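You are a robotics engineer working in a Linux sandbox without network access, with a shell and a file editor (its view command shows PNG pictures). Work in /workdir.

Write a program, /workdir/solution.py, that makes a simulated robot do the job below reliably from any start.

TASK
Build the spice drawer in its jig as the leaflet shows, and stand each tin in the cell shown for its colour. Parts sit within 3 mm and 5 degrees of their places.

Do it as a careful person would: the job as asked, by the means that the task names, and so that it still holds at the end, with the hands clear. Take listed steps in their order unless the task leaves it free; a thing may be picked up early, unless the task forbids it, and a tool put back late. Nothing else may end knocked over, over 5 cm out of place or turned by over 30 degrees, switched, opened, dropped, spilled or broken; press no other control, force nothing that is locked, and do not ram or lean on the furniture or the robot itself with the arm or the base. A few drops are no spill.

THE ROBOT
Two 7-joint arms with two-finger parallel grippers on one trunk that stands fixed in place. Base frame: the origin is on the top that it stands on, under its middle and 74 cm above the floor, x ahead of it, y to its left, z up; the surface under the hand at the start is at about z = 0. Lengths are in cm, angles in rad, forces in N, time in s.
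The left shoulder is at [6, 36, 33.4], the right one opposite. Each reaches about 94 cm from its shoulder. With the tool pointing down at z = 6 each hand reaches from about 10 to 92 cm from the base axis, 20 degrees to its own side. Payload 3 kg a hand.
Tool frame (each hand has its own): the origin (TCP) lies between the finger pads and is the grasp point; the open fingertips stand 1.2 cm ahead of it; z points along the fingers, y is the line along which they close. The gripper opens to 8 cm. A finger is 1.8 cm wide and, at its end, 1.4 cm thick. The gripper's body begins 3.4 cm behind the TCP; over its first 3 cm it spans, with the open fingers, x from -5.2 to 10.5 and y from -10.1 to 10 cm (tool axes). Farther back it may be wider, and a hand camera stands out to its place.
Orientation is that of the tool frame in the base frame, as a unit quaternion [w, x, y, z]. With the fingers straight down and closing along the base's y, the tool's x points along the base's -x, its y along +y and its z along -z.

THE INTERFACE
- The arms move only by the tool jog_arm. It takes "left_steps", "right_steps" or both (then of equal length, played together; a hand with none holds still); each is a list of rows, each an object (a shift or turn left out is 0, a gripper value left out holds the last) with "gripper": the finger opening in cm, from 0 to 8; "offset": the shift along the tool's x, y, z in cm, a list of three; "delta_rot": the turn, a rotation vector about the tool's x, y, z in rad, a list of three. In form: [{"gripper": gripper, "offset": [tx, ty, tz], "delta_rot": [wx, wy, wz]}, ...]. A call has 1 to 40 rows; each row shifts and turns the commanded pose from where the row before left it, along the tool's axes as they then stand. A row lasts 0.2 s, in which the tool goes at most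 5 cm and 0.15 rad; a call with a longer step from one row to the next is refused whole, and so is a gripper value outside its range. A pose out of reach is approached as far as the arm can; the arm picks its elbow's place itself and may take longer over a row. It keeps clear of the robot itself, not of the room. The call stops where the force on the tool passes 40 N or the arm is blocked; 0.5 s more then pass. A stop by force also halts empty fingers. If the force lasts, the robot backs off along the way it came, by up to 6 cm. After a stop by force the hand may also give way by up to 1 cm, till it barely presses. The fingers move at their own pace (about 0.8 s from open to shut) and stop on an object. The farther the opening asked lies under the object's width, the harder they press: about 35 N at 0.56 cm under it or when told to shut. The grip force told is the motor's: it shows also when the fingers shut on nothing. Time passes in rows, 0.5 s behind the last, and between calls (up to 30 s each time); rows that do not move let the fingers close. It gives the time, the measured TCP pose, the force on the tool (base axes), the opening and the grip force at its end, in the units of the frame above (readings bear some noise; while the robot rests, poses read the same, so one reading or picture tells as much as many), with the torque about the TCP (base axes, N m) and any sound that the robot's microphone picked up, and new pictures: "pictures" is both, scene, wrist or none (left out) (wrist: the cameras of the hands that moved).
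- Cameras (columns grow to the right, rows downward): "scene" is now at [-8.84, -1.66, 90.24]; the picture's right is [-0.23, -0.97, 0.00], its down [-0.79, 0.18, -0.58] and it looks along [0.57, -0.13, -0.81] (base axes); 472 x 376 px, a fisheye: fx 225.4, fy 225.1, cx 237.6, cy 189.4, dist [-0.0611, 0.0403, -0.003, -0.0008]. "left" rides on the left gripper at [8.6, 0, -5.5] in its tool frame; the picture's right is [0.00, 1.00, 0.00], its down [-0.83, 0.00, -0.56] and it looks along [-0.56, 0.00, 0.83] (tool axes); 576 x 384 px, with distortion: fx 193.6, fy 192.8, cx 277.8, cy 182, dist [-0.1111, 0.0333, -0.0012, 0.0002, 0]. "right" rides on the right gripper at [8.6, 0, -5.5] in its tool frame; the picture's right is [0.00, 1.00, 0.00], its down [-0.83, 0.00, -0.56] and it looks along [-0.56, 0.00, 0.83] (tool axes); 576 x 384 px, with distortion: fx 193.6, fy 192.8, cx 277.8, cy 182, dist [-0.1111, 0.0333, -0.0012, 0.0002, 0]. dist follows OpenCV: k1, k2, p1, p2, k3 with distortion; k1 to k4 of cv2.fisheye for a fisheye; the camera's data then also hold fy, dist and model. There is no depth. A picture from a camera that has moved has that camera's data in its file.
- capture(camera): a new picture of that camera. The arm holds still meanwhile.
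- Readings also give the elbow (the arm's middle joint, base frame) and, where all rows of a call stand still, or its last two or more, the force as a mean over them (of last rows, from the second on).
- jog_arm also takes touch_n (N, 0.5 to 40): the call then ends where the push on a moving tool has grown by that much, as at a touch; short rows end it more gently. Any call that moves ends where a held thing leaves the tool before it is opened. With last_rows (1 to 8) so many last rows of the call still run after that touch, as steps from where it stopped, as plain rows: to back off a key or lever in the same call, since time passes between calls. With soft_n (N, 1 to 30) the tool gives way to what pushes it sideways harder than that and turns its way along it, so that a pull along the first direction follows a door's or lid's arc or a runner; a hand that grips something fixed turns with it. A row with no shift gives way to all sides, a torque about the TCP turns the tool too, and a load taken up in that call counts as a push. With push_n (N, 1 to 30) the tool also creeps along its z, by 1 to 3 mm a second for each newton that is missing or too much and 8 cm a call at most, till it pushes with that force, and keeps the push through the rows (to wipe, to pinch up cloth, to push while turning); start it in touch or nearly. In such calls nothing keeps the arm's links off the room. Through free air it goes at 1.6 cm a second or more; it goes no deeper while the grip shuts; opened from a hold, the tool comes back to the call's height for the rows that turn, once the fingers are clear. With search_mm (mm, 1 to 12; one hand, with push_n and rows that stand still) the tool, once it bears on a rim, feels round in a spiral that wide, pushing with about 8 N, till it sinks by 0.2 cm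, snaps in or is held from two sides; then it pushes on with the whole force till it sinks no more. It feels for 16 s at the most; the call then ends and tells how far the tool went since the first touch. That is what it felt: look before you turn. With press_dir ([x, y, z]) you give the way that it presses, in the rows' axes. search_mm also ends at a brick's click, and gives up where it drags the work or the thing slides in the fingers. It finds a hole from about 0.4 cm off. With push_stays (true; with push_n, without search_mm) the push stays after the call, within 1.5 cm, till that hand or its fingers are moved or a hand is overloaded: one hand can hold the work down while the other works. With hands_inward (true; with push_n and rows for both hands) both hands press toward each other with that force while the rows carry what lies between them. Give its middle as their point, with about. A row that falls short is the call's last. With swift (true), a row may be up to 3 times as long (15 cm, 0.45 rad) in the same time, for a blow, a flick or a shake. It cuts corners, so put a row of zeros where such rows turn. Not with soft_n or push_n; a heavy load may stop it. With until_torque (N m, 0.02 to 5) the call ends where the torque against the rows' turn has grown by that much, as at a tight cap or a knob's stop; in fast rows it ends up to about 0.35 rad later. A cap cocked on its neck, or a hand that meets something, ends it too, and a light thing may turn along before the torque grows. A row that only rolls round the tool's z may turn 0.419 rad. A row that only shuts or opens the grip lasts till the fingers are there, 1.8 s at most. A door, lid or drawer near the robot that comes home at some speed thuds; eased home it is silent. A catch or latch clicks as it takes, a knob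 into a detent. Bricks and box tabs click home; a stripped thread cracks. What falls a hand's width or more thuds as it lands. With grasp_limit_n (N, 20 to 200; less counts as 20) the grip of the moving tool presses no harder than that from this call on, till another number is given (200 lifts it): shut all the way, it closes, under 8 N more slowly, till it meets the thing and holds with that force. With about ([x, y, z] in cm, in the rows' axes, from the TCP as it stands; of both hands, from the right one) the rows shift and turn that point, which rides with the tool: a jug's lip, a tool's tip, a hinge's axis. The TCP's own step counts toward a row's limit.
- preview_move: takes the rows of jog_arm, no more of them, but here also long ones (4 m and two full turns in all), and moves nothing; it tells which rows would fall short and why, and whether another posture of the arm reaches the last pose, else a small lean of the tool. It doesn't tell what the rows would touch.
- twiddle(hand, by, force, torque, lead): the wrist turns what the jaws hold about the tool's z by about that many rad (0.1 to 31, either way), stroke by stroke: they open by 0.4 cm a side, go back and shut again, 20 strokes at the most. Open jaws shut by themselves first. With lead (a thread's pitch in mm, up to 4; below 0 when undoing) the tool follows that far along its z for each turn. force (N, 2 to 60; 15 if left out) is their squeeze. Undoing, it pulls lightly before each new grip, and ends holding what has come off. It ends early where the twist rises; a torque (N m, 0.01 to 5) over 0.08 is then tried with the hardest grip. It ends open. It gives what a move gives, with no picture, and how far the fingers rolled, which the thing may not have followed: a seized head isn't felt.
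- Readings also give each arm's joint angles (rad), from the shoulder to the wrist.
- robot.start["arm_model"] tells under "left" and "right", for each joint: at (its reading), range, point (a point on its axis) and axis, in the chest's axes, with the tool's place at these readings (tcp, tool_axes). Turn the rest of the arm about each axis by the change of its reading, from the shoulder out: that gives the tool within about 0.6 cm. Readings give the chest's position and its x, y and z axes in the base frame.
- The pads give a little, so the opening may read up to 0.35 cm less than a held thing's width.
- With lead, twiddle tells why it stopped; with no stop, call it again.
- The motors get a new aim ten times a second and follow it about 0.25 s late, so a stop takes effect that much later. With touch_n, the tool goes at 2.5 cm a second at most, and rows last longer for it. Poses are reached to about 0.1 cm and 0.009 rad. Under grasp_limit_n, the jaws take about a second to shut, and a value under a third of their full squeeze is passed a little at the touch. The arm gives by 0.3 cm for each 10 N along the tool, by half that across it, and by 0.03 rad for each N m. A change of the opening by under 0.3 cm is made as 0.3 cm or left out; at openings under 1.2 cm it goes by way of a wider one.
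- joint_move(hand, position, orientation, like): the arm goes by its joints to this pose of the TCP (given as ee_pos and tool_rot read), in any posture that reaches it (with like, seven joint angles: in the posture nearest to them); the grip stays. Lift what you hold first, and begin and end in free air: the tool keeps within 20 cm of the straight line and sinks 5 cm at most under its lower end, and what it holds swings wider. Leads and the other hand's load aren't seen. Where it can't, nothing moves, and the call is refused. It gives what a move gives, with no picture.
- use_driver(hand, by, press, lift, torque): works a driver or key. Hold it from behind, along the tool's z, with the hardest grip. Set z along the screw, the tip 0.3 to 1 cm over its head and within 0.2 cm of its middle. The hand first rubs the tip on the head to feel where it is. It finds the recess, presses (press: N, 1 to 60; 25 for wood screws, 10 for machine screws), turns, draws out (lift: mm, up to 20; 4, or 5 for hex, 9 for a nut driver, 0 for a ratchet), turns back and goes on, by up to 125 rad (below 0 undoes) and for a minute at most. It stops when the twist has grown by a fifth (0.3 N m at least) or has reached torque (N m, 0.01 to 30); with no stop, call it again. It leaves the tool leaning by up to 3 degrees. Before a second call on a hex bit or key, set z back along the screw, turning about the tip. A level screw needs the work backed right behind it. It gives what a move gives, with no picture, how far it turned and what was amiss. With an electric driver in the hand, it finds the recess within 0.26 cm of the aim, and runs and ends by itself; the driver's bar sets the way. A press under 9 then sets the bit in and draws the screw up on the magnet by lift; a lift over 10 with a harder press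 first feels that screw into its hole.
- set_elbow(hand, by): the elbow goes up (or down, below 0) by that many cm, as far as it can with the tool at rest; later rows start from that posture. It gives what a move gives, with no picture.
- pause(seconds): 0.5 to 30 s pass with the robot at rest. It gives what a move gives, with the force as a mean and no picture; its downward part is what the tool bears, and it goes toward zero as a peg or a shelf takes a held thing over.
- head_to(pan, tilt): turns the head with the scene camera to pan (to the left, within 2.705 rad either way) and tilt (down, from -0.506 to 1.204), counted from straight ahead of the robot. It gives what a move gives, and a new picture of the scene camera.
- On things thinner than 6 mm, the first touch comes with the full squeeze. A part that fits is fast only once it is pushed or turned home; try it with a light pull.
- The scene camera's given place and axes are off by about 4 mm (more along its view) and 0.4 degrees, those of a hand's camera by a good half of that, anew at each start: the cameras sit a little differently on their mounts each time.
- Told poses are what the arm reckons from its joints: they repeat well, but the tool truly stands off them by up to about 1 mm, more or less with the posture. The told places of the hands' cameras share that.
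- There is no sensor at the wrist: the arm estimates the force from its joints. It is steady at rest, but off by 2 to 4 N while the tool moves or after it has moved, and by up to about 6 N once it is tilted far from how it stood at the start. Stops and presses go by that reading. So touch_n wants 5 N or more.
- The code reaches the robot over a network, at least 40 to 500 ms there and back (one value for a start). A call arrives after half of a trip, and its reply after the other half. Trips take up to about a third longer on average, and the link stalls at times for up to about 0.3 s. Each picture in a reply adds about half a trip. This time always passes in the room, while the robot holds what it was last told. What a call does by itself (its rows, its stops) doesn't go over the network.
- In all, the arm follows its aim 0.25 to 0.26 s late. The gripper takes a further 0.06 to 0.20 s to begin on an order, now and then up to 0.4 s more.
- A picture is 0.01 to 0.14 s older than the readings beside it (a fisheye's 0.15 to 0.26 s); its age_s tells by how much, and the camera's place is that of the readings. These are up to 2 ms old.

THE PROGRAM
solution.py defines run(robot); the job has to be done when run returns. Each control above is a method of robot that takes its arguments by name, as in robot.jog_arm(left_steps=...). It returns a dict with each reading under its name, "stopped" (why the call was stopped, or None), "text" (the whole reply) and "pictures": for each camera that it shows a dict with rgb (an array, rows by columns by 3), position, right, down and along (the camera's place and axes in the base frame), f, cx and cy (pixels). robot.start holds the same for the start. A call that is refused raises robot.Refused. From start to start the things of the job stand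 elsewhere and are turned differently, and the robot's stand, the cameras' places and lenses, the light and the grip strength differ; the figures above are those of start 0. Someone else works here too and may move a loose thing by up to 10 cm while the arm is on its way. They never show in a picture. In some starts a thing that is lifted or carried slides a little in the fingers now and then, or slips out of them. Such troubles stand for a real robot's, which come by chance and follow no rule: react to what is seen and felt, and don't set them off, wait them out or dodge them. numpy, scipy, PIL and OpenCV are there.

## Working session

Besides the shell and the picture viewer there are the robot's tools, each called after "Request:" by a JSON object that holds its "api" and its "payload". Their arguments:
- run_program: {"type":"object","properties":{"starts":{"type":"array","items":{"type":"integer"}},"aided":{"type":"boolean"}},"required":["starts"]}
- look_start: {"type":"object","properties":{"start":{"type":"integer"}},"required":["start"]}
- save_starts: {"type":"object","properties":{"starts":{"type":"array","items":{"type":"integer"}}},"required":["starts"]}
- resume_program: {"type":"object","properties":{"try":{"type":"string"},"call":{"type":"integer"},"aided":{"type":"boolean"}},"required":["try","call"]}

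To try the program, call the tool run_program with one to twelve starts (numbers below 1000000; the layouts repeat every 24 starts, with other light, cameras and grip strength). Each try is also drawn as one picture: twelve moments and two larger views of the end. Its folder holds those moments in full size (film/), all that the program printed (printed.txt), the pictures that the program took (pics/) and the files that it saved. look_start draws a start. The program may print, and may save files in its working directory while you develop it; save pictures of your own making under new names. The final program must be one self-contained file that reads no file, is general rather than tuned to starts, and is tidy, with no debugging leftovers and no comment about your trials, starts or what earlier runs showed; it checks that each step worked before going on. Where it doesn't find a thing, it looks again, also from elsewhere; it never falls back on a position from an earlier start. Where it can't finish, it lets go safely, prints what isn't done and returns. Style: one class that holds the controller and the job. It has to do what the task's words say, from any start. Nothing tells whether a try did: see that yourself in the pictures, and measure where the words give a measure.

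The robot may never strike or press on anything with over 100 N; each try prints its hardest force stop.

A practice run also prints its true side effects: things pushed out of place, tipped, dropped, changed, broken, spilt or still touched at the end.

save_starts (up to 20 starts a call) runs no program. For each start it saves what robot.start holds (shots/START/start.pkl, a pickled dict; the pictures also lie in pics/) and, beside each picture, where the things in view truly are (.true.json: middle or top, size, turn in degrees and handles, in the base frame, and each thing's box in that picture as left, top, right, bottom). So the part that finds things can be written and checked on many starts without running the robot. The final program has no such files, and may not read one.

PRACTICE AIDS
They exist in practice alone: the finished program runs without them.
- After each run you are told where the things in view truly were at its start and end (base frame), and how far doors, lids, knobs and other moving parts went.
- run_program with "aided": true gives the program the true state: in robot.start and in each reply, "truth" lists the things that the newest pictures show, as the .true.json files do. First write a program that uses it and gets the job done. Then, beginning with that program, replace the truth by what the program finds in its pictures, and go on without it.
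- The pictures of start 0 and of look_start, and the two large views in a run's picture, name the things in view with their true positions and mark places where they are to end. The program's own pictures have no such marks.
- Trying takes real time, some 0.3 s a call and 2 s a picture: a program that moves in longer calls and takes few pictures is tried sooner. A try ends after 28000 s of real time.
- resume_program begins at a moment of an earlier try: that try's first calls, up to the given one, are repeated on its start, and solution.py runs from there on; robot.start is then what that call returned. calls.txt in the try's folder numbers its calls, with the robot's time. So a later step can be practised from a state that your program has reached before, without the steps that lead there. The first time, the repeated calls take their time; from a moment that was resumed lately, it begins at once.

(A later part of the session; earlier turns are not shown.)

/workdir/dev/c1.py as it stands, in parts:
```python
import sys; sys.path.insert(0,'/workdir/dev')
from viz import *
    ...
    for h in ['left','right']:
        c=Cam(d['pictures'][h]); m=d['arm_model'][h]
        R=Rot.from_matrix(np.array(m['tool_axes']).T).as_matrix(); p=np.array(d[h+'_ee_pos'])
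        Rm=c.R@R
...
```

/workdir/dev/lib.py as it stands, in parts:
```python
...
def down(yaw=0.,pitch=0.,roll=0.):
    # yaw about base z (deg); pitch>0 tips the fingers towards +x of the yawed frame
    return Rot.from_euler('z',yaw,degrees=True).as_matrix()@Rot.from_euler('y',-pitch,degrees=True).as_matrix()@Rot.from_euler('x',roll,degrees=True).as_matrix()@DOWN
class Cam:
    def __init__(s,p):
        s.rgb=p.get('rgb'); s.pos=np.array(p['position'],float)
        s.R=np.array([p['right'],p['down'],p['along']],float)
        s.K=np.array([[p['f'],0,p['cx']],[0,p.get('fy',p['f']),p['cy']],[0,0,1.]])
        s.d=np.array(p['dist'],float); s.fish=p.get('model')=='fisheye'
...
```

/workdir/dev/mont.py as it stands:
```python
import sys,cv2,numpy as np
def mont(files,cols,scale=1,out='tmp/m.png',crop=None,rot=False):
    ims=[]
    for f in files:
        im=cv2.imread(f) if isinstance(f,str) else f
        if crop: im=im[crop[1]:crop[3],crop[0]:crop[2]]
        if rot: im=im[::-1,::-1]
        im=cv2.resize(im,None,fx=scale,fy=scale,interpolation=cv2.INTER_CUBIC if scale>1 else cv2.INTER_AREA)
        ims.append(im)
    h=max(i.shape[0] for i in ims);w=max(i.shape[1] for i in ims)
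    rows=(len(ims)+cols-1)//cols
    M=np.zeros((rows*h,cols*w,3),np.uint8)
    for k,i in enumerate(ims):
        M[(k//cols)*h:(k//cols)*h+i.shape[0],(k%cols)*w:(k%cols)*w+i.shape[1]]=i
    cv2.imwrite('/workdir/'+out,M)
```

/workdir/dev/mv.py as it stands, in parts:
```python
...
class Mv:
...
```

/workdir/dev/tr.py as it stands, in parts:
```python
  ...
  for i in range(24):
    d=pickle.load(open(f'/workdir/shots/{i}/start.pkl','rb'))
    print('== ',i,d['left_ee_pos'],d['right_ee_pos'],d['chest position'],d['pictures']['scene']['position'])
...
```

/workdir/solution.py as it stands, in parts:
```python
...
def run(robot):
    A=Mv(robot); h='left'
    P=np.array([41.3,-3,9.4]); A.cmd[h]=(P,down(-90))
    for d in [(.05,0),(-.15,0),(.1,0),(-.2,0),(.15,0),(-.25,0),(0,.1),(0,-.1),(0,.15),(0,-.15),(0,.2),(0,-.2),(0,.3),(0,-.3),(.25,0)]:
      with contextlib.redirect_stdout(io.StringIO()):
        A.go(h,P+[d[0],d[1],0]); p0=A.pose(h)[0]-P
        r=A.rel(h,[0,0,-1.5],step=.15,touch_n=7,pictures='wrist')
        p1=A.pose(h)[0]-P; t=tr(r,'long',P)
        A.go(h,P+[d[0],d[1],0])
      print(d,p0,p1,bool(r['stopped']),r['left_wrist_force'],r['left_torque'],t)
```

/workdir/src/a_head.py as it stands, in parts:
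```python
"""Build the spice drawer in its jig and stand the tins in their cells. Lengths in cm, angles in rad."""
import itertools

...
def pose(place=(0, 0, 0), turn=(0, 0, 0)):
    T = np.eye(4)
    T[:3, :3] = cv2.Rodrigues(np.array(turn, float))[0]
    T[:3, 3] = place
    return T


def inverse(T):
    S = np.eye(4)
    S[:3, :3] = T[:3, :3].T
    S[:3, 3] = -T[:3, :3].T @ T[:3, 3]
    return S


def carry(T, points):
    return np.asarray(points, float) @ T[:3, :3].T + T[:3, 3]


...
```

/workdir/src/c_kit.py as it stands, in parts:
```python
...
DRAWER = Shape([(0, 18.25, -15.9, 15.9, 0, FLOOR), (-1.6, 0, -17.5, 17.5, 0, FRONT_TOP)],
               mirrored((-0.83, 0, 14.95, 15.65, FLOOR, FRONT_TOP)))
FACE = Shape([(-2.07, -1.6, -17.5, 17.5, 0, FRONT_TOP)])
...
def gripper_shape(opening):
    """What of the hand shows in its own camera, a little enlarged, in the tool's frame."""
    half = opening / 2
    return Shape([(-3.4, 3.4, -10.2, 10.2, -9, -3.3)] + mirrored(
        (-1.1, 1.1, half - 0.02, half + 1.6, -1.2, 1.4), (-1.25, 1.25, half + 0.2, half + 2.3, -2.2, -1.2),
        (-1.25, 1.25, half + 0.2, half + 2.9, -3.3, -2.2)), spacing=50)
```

```bash
cd /workdir && sed -i 's/^import itertools$/from types import SimpleNamespace as Record/' src/a_head.py && cat > src/b_vision.py <<'E'

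# ---------------------------------------------------------------- shapes, and frames that carry them

def within(points, boxes):
    p = points[..., None, :]
    return ((p > boxes[:, :, 0]) & (p < boxes[:, :, 1])).all(-1).any(-1)


def merged_blocks(full, planes):
    """A few boxes that cover the full cells of a grid."""
    left, blocks = full.copy(), []
    while left.any():
        low = np.argwhere(left)[0]
        high = low + 1
        for a in range(3):
            while high[a] < full.shape[a] and full[tuple(map(slice, low, high + np.eye(3, dtype=int)[a]))].all():
                high[a] += 1
        left[tuple(map(slice, low, high))] = False
        blocks.append([(planes[a][low[a]], planes[a][high[a]]) for a in range(3)])
    return np.array(blocks)


def make_shape(solids, cuts=(), vague=(), spacing=0.2):
    """Boxes (x0, x1, y0, y1, z0, z1) less some cuts: the solid blocks, and points along the edges.

    Edges inside the vague boxes are only roughly known and are not matched to pictures."""
    solids, cuts, vague = (np.sort(np.array(b, float).reshape(-1, 3, 2)) for b in (solids, cuts, vague))
    planes = [np.unique(np.r_[solids, cuts][:, a].round(3)) for a in range(3)]
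    centres = np.stack(np.meshgrid(*[(p[1:] + p[:-1]) / 2 for p in planes], indexing='ij'), -1)
    full = within(centres, solids) & ~within(centres, cuts)
    points, axes, lines = [], [], []
    for a in range(3):
        b, c = (a + 1) % 3, (a + 2) % 3
        cells = np.pad(full, 1).transpose(a, b, c)[1:-1]
        corner = cells[:, 1:, 1:] ^ cells[:, :-1, 1:] ^ cells[:, 1:, :-1] ^ cells[:, :-1, :-1]
        for j, k in zip(*np.nonzero(corner.any(0))):
            for low, high in planes[a][np.flatnonzero(np.diff(np.r_[0, corner[:, j, k], 0]))].reshape(-1, 2):
                count = max(1, int((high - low) / spacing) - 1)
                p = np.empty((count, 3))
                p[:, a] = (low + high) / 2 + (np.arange(count) - (count - 1) / 2) * spacing
                p[:, b], p[:, c] = planes[b][j], planes[c][k]
                points.append(p)
                axes.append(np.tile(np.eye(3)[a], (count, 1)))
                lines.append(np.full(count, len(lines)))
    points, axes, lines = map(np.concatenate, (points, axes, lines))
    return Record(blocks=merged_blocks(full, planes), points=points, axes=axes, lines=lines,
                  crisp=~within(points, vague))


def make_play(sigma=0.0):
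    """How far a frame stands off its supposed pose (shift, turn), and how far it may."""
    return Record(off=np.zeros(6), sigma=np.zeros(6) + sigma)


def make_frame(local, parent=None, play=None, shape=None):
    return Record(local=local, parent=parent, play=play or make_play(), shape=shape)


def relative(frame):
    return frame.local @ pose(frame.play.off[:3], frame.play.off[3:])


def world(frame):
    return world(frame.parent) @ relative(frame) if frame.parent else relative(frame)


def chain(frame):
    return [frame] + chain(frame.parent) if frame else []


def hides(body, eye, points):
    """Which of the points the body hides from the eye."""
    back = inverse(world(body))
    eye = carry(back, eye)
    way = carry(back, points) - eye
    way[np.abs(way) < 1e-9] = 1e-9
    slabs = (body.shape.blocks + [0.01, -0.01] - eye[:, None]) / way[:, None, :, None]
    enter, leave = slabs.min(-1).max(-1), slabs.max(-1).min(-1)
    return ((enter < leave) & (leave > 0) & (enter < 1)).any(1)


# ---------------------------------------------------------------- pictures

def told_pose(picture):
    T = pose(picture['position'])
    T[:3, :3] = Rotation.from_matrix(np.c_[picture['right'], picture['down'], picture['along']]).as_matrix()
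    return T


def make_view(picture, camera, tool=None):
    """A picture with its camera's frame, the bodies to match in it, and the screens that only stand in the way."""
    return Record(rgb=picture['rgb'].astype(np.float32), camera=camera, tool=tool, bodies=[],
                  screens=[tool] if tool else [], fisheye=picture.get('model') == 'fisheye',
                  focal=np.array([picture['f'], picture.get('fy', picture['f'])]),
                  centre=np.array([picture['cx'], picture['cy']]), dist=np.array(picture['dist'], float))


def eye_of(view):
    return world(view.camera)[:3, 3]


def project(view, points):
    x, y, z = np.moveaxis(carry(inverse(world(view.camera)), points), -1, 0)
    if view.fisheye:
        r = np.hypot(x, y) + 1e-9
        angle = np.minimum(np.arctan2(r, z), 1.5)
        gain = angle * np.polyval(np.r_[view.dist[::-1], 1], angle ** 2) / r
        return np.stack([x * gain, y * gain], -1) * view.focal + view.centre
    k1, k2, p1, p2, k3 = view.dist
    z = np.maximum(z, 0.2 * np.hypot(x, y) + 1e-6)
    x, y = x / z, y / z
    r2 = x * x + y * y
    gain = 1 + r2 * (k1 + r2 * (k2 + r2 * k3))
    return np.stack([x * gain + 2 * p1 * x * y + p2 * (r2 + 2 * x * x),
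                     y * gain + 2 * p2 * x * y + p1 * (r2 + 2 * y * y)], -1) * view.focal + view.centre


def sample(image, pixels):
    """The image's values at an array of pixel places."""
    flat = pixels.reshape(-1, 2).astype(np.float32)
    grid = np.pad(flat, ((0, 1024 - len(flat) % 1024), (0, 0))).reshape(-1, 1024, 2)
    values = cv2.remap(image, grid, None, cv2.INTER_LINEAR, borderMode=cv2.BORDER_REPLICATE)
    return values.reshape(-1, image.shape[2])[:len(flat)].reshape(*pixels.shape[:-1], image.shape[2])


def in_picture(view, pixels):
    inside = ((pixels > 4) & (pixels < np.array(view.rgb.shape[1::-1]) - 5)).all(-1)
    if view.fisheye:
        inside &= np.linalg.norm((pixels - view.centre) / view.focal, axis=-1) < 0.98
    return inside


def sees(view, points):
    seen, eye = in_picture(view, project(view, points)), eye_of(view)
    for body in view.bodies + view.screens:
        seen[seen] = ~hides(body, eye, points[seen])
    return seen


def edge_normals(view, points, axes):
    """Where edge points lie in the picture, and the direction across the edge there."""
    pixels = project(view, points)
    along = project(view, points + 0.01 * axes) - pixels
    along /= np.linalg.norm(along, axis=-1, keepdims=True) + 1e-12
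    return pixels, along[..., ::-1] * [1, -1]


def visible_edges(view, gap=2.5, pitch=5):
    """For each body the edge points in sight that no like edge runs close to: points, directions, line numbers."""
    found = []
    for body in view.bodies:
        T = world(body)
        points, axes = carry(T, body.shape.points), body.shape.axes @ T[:3, :3].T
        rays = points - eye_of(view)
        broadside = np.abs((rays * axes).sum(1)) < 0.96 * np.linalg.norm(rays, axis=1)
        index = np.flatnonzero(sees(view, points) & broadside)
        found.append((index, *edge_normals(view, points[index], axes[index])))
    pixels, normals = (np.concatenate([f[i] for f in found]) for i in (1, 2))
    i, j = cKDTree(pixels).query_pairs(gap + 2.5, output_type='ndarray').T
    apart = np.abs(((pixels[j] - pixels[i]) * normals[i]).sum(1))
    close = (apart > 0.7) & (apart < gap) & (np.abs((normals[i] * normals[j]).sum(1)) > 0.9)
    alone = ~np.isin(np.arange(len(pixels)), np.r_[i[close], j[close]])
    edges = []
    for body, (index, pixels, _) in zip(view.bodies, found):
        keep, alone = alone[:len(index)] & body.shape.crisp[index], alone[len(index):]
        cells = np.c_[body.shape.lines[index], pixels // pitch][keep]
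        index = index[keep][np.unique(cells, axis=0, return_index=True)[1]]
        edges.append((body.shape.points[index], body.shape.axes[index], body.shape.lines[index]))
    return edges


def snap(view, pixels, normals, reach):
    """The offset along each normal to the likeliest colour step, and how far to trust it (0 to 1)."""
    steps = np.arange(-reach - 3, reach + 3.01, 0.5)
    normals = normals[:, None, None]
    across = pixels[:, None, None] + normals * steps[:, None, None]
    strip = sample(view.rgb, across + normals[..., ::-1] * [1, -1] * np.array([[-1.5], [0], [1.5]])).mean(2)
    slope = 2 * np.linalg.norm(gaussian_filter1d(strip, 1.6, axis=1, order=1, mode='nearest'), axis=-1)
    clear = slope / (0.025 * strip.mean((1, 2)) + 1.5)[:, None]
    peak = (slope >= np.roll(slope, 1, 1)) & (slope >= np.roll(slope, -1, 1)) & (np.abs(steps) <= reach)
    best = (peak * np.sqrt(clear) * np.exp(-(steps / reach) ** 2)).argmax(1).clip(1, len(steps) - 2)
    row = np.arange(len(pixels))
    before, top, after = (slope[row, best + k] for k in (-1, 0, 1))
    offset = steps[best] + 0.25 * ((after - before) / np.maximum(2 * top - before - after, 1e-6)).clip(-1, 1)
    return offset, peak[row, best] * ((clear[row, best] - 0.6) / 2).clip(0, 1)


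def slopes_of(view, blur):
    """The picture's colour gradients, in units of what just shows as an edge."""
    image = cv2.GaussianBlur(view.rgb, (0, 0), blur)
    unit = (0.025 * cv2.GaussianBlur(image.mean(-1), (0, 0), 3) + 1.5)[..., None] * 8 / max(blur, 1)
    return [cv2.Sobel(image, cv2.CV_32F, a, 1 - a) / unit for a in (1, 0)]


def support(view, points, axes, slopes):
    """For each edge point how clearly the picture shows an edge there that runs its way (0 to 1)."""
    pixels, normals = edge_normals(view, points, axes)
    du, dv = (sample(s, pixels) for s in slopes)
    across = np.linalg.norm(du * normals[..., :1] + dv * normals[..., 1:], axis=-1)
    along = np.linalg.norm(du * normals[..., 1:] - dv * normals[..., :1], axis=-1)
    return in_picture(view, pixels) * np.maximum(across - 1.5 * along, 0) / (across + 2)


def grid(*ranges):
    return np.stack(np.meshgrid(*ranges, indexing='ij'), -1).reshape(-1, len(ranges)).astype(float)


def span(half, step):
    return np.arange(-round(half / step), round(half / step) + 1) * step


def search(views, body, offsets, blur=1.3):
    """Move the body by that one of the offsets (shift, turn) at which its edges show best. Gives that support."""
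    turns = Rotation.from_rotvec(offsets[:, 3:]).as_matrix()
    total, weight = np.zeros(len(offsets)), 1e-9
    for view in views:
        points, axes, lines = next(e for b, e in zip(view.bodies, visible_edges(view, 1, 7)) if b is body)
        if len(points):
            share = np.bincount(lines)[lines] ** -0.5
            slopes, T = slopes_of(view, blur), world(body)
            for part in np.array_split(np.arange(len(offsets)), 1 + len(offsets) * len(points) // 300000):
                R = turns[part].transpose(0, 2, 1)
                total[part] += support(view, carry(T, points @ R + offsets[part, None, :3]),
                                       axes @ R @ T[:3, :3].T, slopes) @ share
            weight += share.sum()
    best = offsets[total.argmax()]
    body.local = relative(body) @ pose(best[:3], best[3:])
    body.play.off[:] = 0
    return total.max() / weight


def fit(views, plays, reaches=(4, 3, 2)):
    """Adjust the plays till the bodies' edges lie on those in the views. Leaves each body's share of found edges."""
    plays = list({id(play): play for play in plays}.values())
    slots = {id(play): slice(6 * k, 6 * k + 6) for k, play in enumerate(plays)}
    prior = np.concatenate([np.maximum(play.sigma, 1e-6) for play in plays]) ** -2.0
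    for reach in reaches:
        matches = []
        for view in views:
            for body, (points, axes, lines) in zip(view.bodies, visible_edges(view)):
                body.hits = []
                if len(points):
                    T = world(body)
                    pixels, normals = edge_normals(view, carry(T, points), axes @ T[:3, :3].T)
                    offset, trust = snap(view, pixels, normals, reach)
                    crowd = 1 + np.bincount(lines)[lines] / 6
                    matches.append((view, body, points, pixels + normals * offset[:, None], normals, trust, crowd))
        for last in (False, False, True):
            H, g = np.diag(prior), -prior * np.concatenate([play.off for play in plays])
            for view, body, points, goals, normals, trust, crowd in matches:
                points = carry(world(body), points)
                pixels = project(view, points)
                miss = ((goals - pixels) * normals).sum(1)
                rate = ((project(view, points + 0.001 * np.eye(3)[:, None]) - pixels) * normals).sum(-1).T / 0.001
                J = np.zeros((len(points), len(prior)))
                for sign, frames in ((1, chain(body)), (-1, chain(view.camera))):
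                    for frame in (f for f in frames if id(f.play) in slots):
                        T = world(frame)
                        J[:, slots[id(frame.play)]] += sign * np.c_[
                            rate @ T[:3, :3] @ pose(turn=-frame.play.off[3:])[:3, :3],
                            np.cross(points - T[:3, 3], rate) @ T[:3, :3]]
                weight = 2 * trust / crowd / (1 + (miss / (0.35 * reach)) ** 2)
                H += J.T @ (J * weight[:, None])
                g += J.T @ (weight * miss)
                if last:
                    body.hits.extend((np.abs(miss) < 1.2) & (trust > 0.15))
            step = np.linalg.solve(H, g)
            for play in plays:
                play.off += step[slots[id(play)]]
    spread = np.sqrt(np.diag(np.linalg.inv(H)))
    for play in plays:
        play.error = spread[slots[id(play)]]


def found_share(*bodies):
    hits = [hit for body in bodies for hit in body.hits]
    return sum(hits) / max(len(hits), 15)

E
sed -i 's/Shape(/make_shape(/g' src/c_kit.py
cat > dev/ft.py <<'E'
import sys,glob,json,os,pickle,time; sys.path.insert(0,'/workdir/dev')
for _f in sorted(glob.glob('/workdir/src/[a-z]_*.py')): exec(compile(open(_f).read(),_f,'exec'))
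from mont import mont
np.set_printoptions(precision=3,suppress=True,linewidth=170)
def load(f):
    f=f.replace('.png','').replace('.json','')
    p=json.load(open(f+'.json')); p['rgb']=cv2.imread(f+'.png')[...,::-1].copy()
    return p
def start(i): return pickle.load(open(f'/workdir/shots/{i}/start.pkl','rb'))
def told_mount(d,h):
    T=pose(d[h+'_ee_pos']); T[:3,:3]=Rotation.from_matrix(np.array(d['arm_model'][h]['tool_axes']).T).as_matrix()
    return inverse(T)@told_pose(d['pictures'][h])
def handview(f,M,mp,w,sig=(.05,.05,.05,.0015,.0015,.0015)):
    p=load(f); tool=make_frame(told_pose(p)@inverse(M),play=make_play(sig),shape=gripper_shape(w))
    v=make_view(p,make_frame(M,tool,mp),tool); v.name=f
    return v
def sceneview(f):
    p=load(f) if isinstance(f,str) else f
    return make_view(p,make_frame(told_pose(p),play=make_play((.4,.4,.5,.005,.005,.005))))
def overlay(v,s=2,reach=3,rot=True):
    im=cv2.resize(np.clip(v.rgb,0,255).astype(np.uint8)[...,::-1],None,fx=s,fy=s,interpolation=cv2.INTER_CUBIC)
    for b,(P,A,L) in zip(v.bodies,visible_edges(v) if v.bodies else []):
        if not len(P): continue
        T=world(b); px,n=edge_normals(v,carry(T,P),A@T[:3,:3].T); o,t=snap(v,px,n,reach)
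        for a,nn,oo,tt in zip(px,n,o,t):
            c=(0,255,0) if abs(oo)<1.2 and tt>.15 else (0,0,255) if tt>.15 else (255,0,0)
            f=lambda q:tuple(int(round(x*16)) for x in (q+.5)*s-.5)
            cv2.circle(im,f(a),18,c,-1,cv2.LINE_AA,4)
            if tt>.15: cv2.line(im,f(a),f(a+nn*oo),(0,255,255),1,cv2.LINE_AA,4)
    return im[::-1,::-1].copy() if rot and not v.fisheye else im
def edge_table(views,shape,reach=4,minn=8):
    D={}
    for v in views:
        for b,(P,A,L) in zip(v.bodies,visible_edges(v)):
            if b.shape is not shape or not len(P): continue
            T=world(b); W=carry(T,P); px,n=edge_normals(v,W,A@T[:3,:3].T); o,t=snap(v,px,n,reach)
            rate=((project(v,W+0.001*np.eye(3)[:,None])-px)*n).sum(-1).T/0.001@T[:3,:3]
            for k in range(len(P)):
                if t[k]>.2: D.setdefault(L[k],[]).append(np.r_[rate[k],o[k],t[k]])
    for l,r in sorted(D.items()):
        r=np.array(r)
        if len(r)<minn: continue
        x=np.zeros(3)
        for _ in range(8):
            w=r[:,4]/(1+((r[:,3]-r[:,:3]@x)/.7)**2); H=r[:,:3].T@(r[:,:3]*w[:,None])+np.eye(3)*60; x=np.linalg.solve(H,r[:,:3].T@(w*r[:,3]))
        P=shape.points[shape.lines==l]
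        print('xyz'[shape.axes[shape.lines==l][0].argmax()],np.round(P.mean(0),2),len(r),'shift',np.round(x,2),'sd',np.round(np.sqrt(np.diag(np.linalg.inv(H))),2),'mad %.2f'%np.median(np.abs(r[:,3]-r[:,:3]@x)))
JY={6:-3,13:-3,14:-3,15:-3,16:-3,17:-3,19:-3,5:2,9:2,0:17,3:17,11:17,7:27}
def JJ(i):
    i%=24
    return (25. if i in (8,17) else 30.),float(JY.get(i,7))
E
cat > dev/e9.py <<'E'
import io,contextlib
def run(robot):
    A=Mv(robot); D=np.radians
    p=robot.start['pictures']['scene']; v=make_view(p,make_frame(told_pose(p)))
    jig=make_frame(pose((30,5,0)),play=make_play((2,2,0,0,0,.1)),shape=DRAWER); face=make_frame(np.eye(4),jig,shape=FACE)
    v.bodies=[jig]; v.screens=[face]
    search([v],jig,grid(span(16,.6),span(36,.6),[0],[0],[0],[0])); v.bodies=[jig,face]; fit([v],[jig.play],(3,2))
    Jx,Jy=world(jig)[:2,3]
    rec={'start':robot.start,'J':(Jx,Jy),'pics':[]}
    def go(h,p,R=None,tag=None,**kw):
        with contextlib.redirect_stdout(io.StringIO()):
            r=A.go(h,p,R,step=4.8,pictures='wrist' if tag else 'none',**kw)
        e=np.linalg.norm(A.pose(h)[0]-p)
        if e>.4 or r['stopped']: print('SHORT',h,tag,p,e,r['text'][-300:])
        if tag: rec['pics'].append((tag,h,r['pictures'][h],r[h+'_width'],r['left_joint angles'],r['right_joint angles']))
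    for h,s in (('right',-1),('left',1)):
        p=A.pose(h)[0]; go(h,[p[0],p[1],max(p[2],33)],down()); go(h,[45,s*42,35],down()); go(h,[30,s*62,35],down(s*30))
    r=robot.capture(camera='scene'); rec['pics'].append(('scene','scene',r['pictures']['scene'],0,A.last['left_joint angles'],A.last['right_joint angles']))
    h='right'
    go(h,[36,-48,30],down(0,-25),'s',grip=0); go(h,[58,-42,32],down(0,-25),'s'); go(h,[56,-12,32],down(0,-25),'s'); go(h,[33,-15,30],down(0,-25),'s')
    go(h,[45,-42,35],down()); go(h,[30,-62,35],down(-30))
    h='left'
    go(h,[45,42,35],down()); go(h,[33,10,30],down(0,-25),'s',grip=0)
    go(h,[Jx+14,Jy,22],down(0,-10),'j',grip=8)
    go(h,[Jx+19,Jy-12,15],down(0,15),'l')
    go(h,[Jx+10,Jy-14,14],down(),'j')
    go(h,[Jx+9,Jy-2,14],down(50),'j')
    go(h,[Jx+9,Jy+6,14],down(-90),'j')
    go(h,[Jx+13,Jy+28,16],down(-90,-10),'r')
    go(h,[Jx+14,Jy+30,16],down(0,-10),'r')
    pickle.dump(rec,open('rec.pkl','wb'))
    print('J',Jx,Jy)
E
cat src/[a-c]_*.py dev/lib.py dev/mv.py dev/e9.py > solution.py
```

```text
(no output)
```

Request:
{"api": "run_program", "payload": {"starts": [4]}}

```text
start 4: the program ran to its end; ended at 48 s after 22 calls; force stops 0; side effects: none; picture: runs/011_start4/film.png
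truly, at the start (base frame, cm): drawer side middle [37.1, 28.5, 3.2], turned 0.0 degrees; drawer side middle [37.1, 32.2, 3.2], turned 0.0 degrees; drawer back middle [37.5, 35.9, 3.2], turned 0.0 degrees; long divider middle [37.5, 39.6, 2.4], turned 0.0 degrees; long divider middle [37.5, 43.3, 2.4], turned 0.0 degrees; short divider middle [29.0, 47.0, 2.4], turned 0.0 degrees; short divider middle [29.0, 50.7, 2.4], turned 0.0 degrees; short divider middle [45.9, 47.0, 2.4], turned 0.0 degrees; short divider middle [45.9, 50.7, 2.4], turned 0.0 degrees; paprika tin middle [43.0, -38.4, 3.5], turned 115.0 degrees; sage tin middle [7.8, -14.3, 3.5], turned 70.0 degrees; turmeric tin middle [19.9, 13.1, 3.5], turned -162.0 degrees; pepper tin middle [43.1, -27.4, 3.5], turned -135.0 degrees; mace tin middle [31.5, -27.1, 3.5], turned 11.0 degrees; juniper tin middle [23.1, -28.5, 3.5], turned 91.0 degrees; salt tin middle [52.0, -32.1, 3.5], turned 9.0 degrees
truly, at the end (base frame, cm): drawer side middle [37.1, 28.5, 3.2], turned 0.0 degrees; drawer side middle [37.1, 32.2, 3.2], turned 0.0 degrees; drawer back middle [37.5, 35.9, 3.2], turned 0.0 degrees; long divider middle [37.5, 39.6, 2.4], turned 0.0 degrees; long divider middle [37.5, 43.3, 2.4], turned 0.0 degrees; short divider middle [29.0, 47.0, 2.4], turned 0.0 degrees; short divider middle [29.0, 50.7, 2.4], turned 0.0 degrees; short divider middle [45.9, 47.0, 2.4], turned 0.0 degrees; short divider middle [45.9, 50.7, 2.4], turned 0.0 degrees; paprika tin middle [43.0, -38.4, 3.5], turned 115.0 degrees; sage tin middle [7.8, -14.3, 3.5], turned 70.0 degrees; turmeric tin middle [19.9, 13.1, 3.5], turned -162.0 degrees; pepper tin middle [43.1, -27.4, 3.5], turned -135.0 degrees; mace tin middle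 [31.5, -27.1, 3.5], turned 11.0 degrees; juniper tin middle [23.1, -28.5, 3.5], turned 91.0 degrees; salt tin middle [52.0, -32.1, 3.5], turned 9.0 degrees
J 30.114905469361844 6.665716922926589
```

```bash
ls /workdir/runs/011*
```

```text
calls.txt
film
film.png
pics
printed.txt
rec.pkl
solution.py
```

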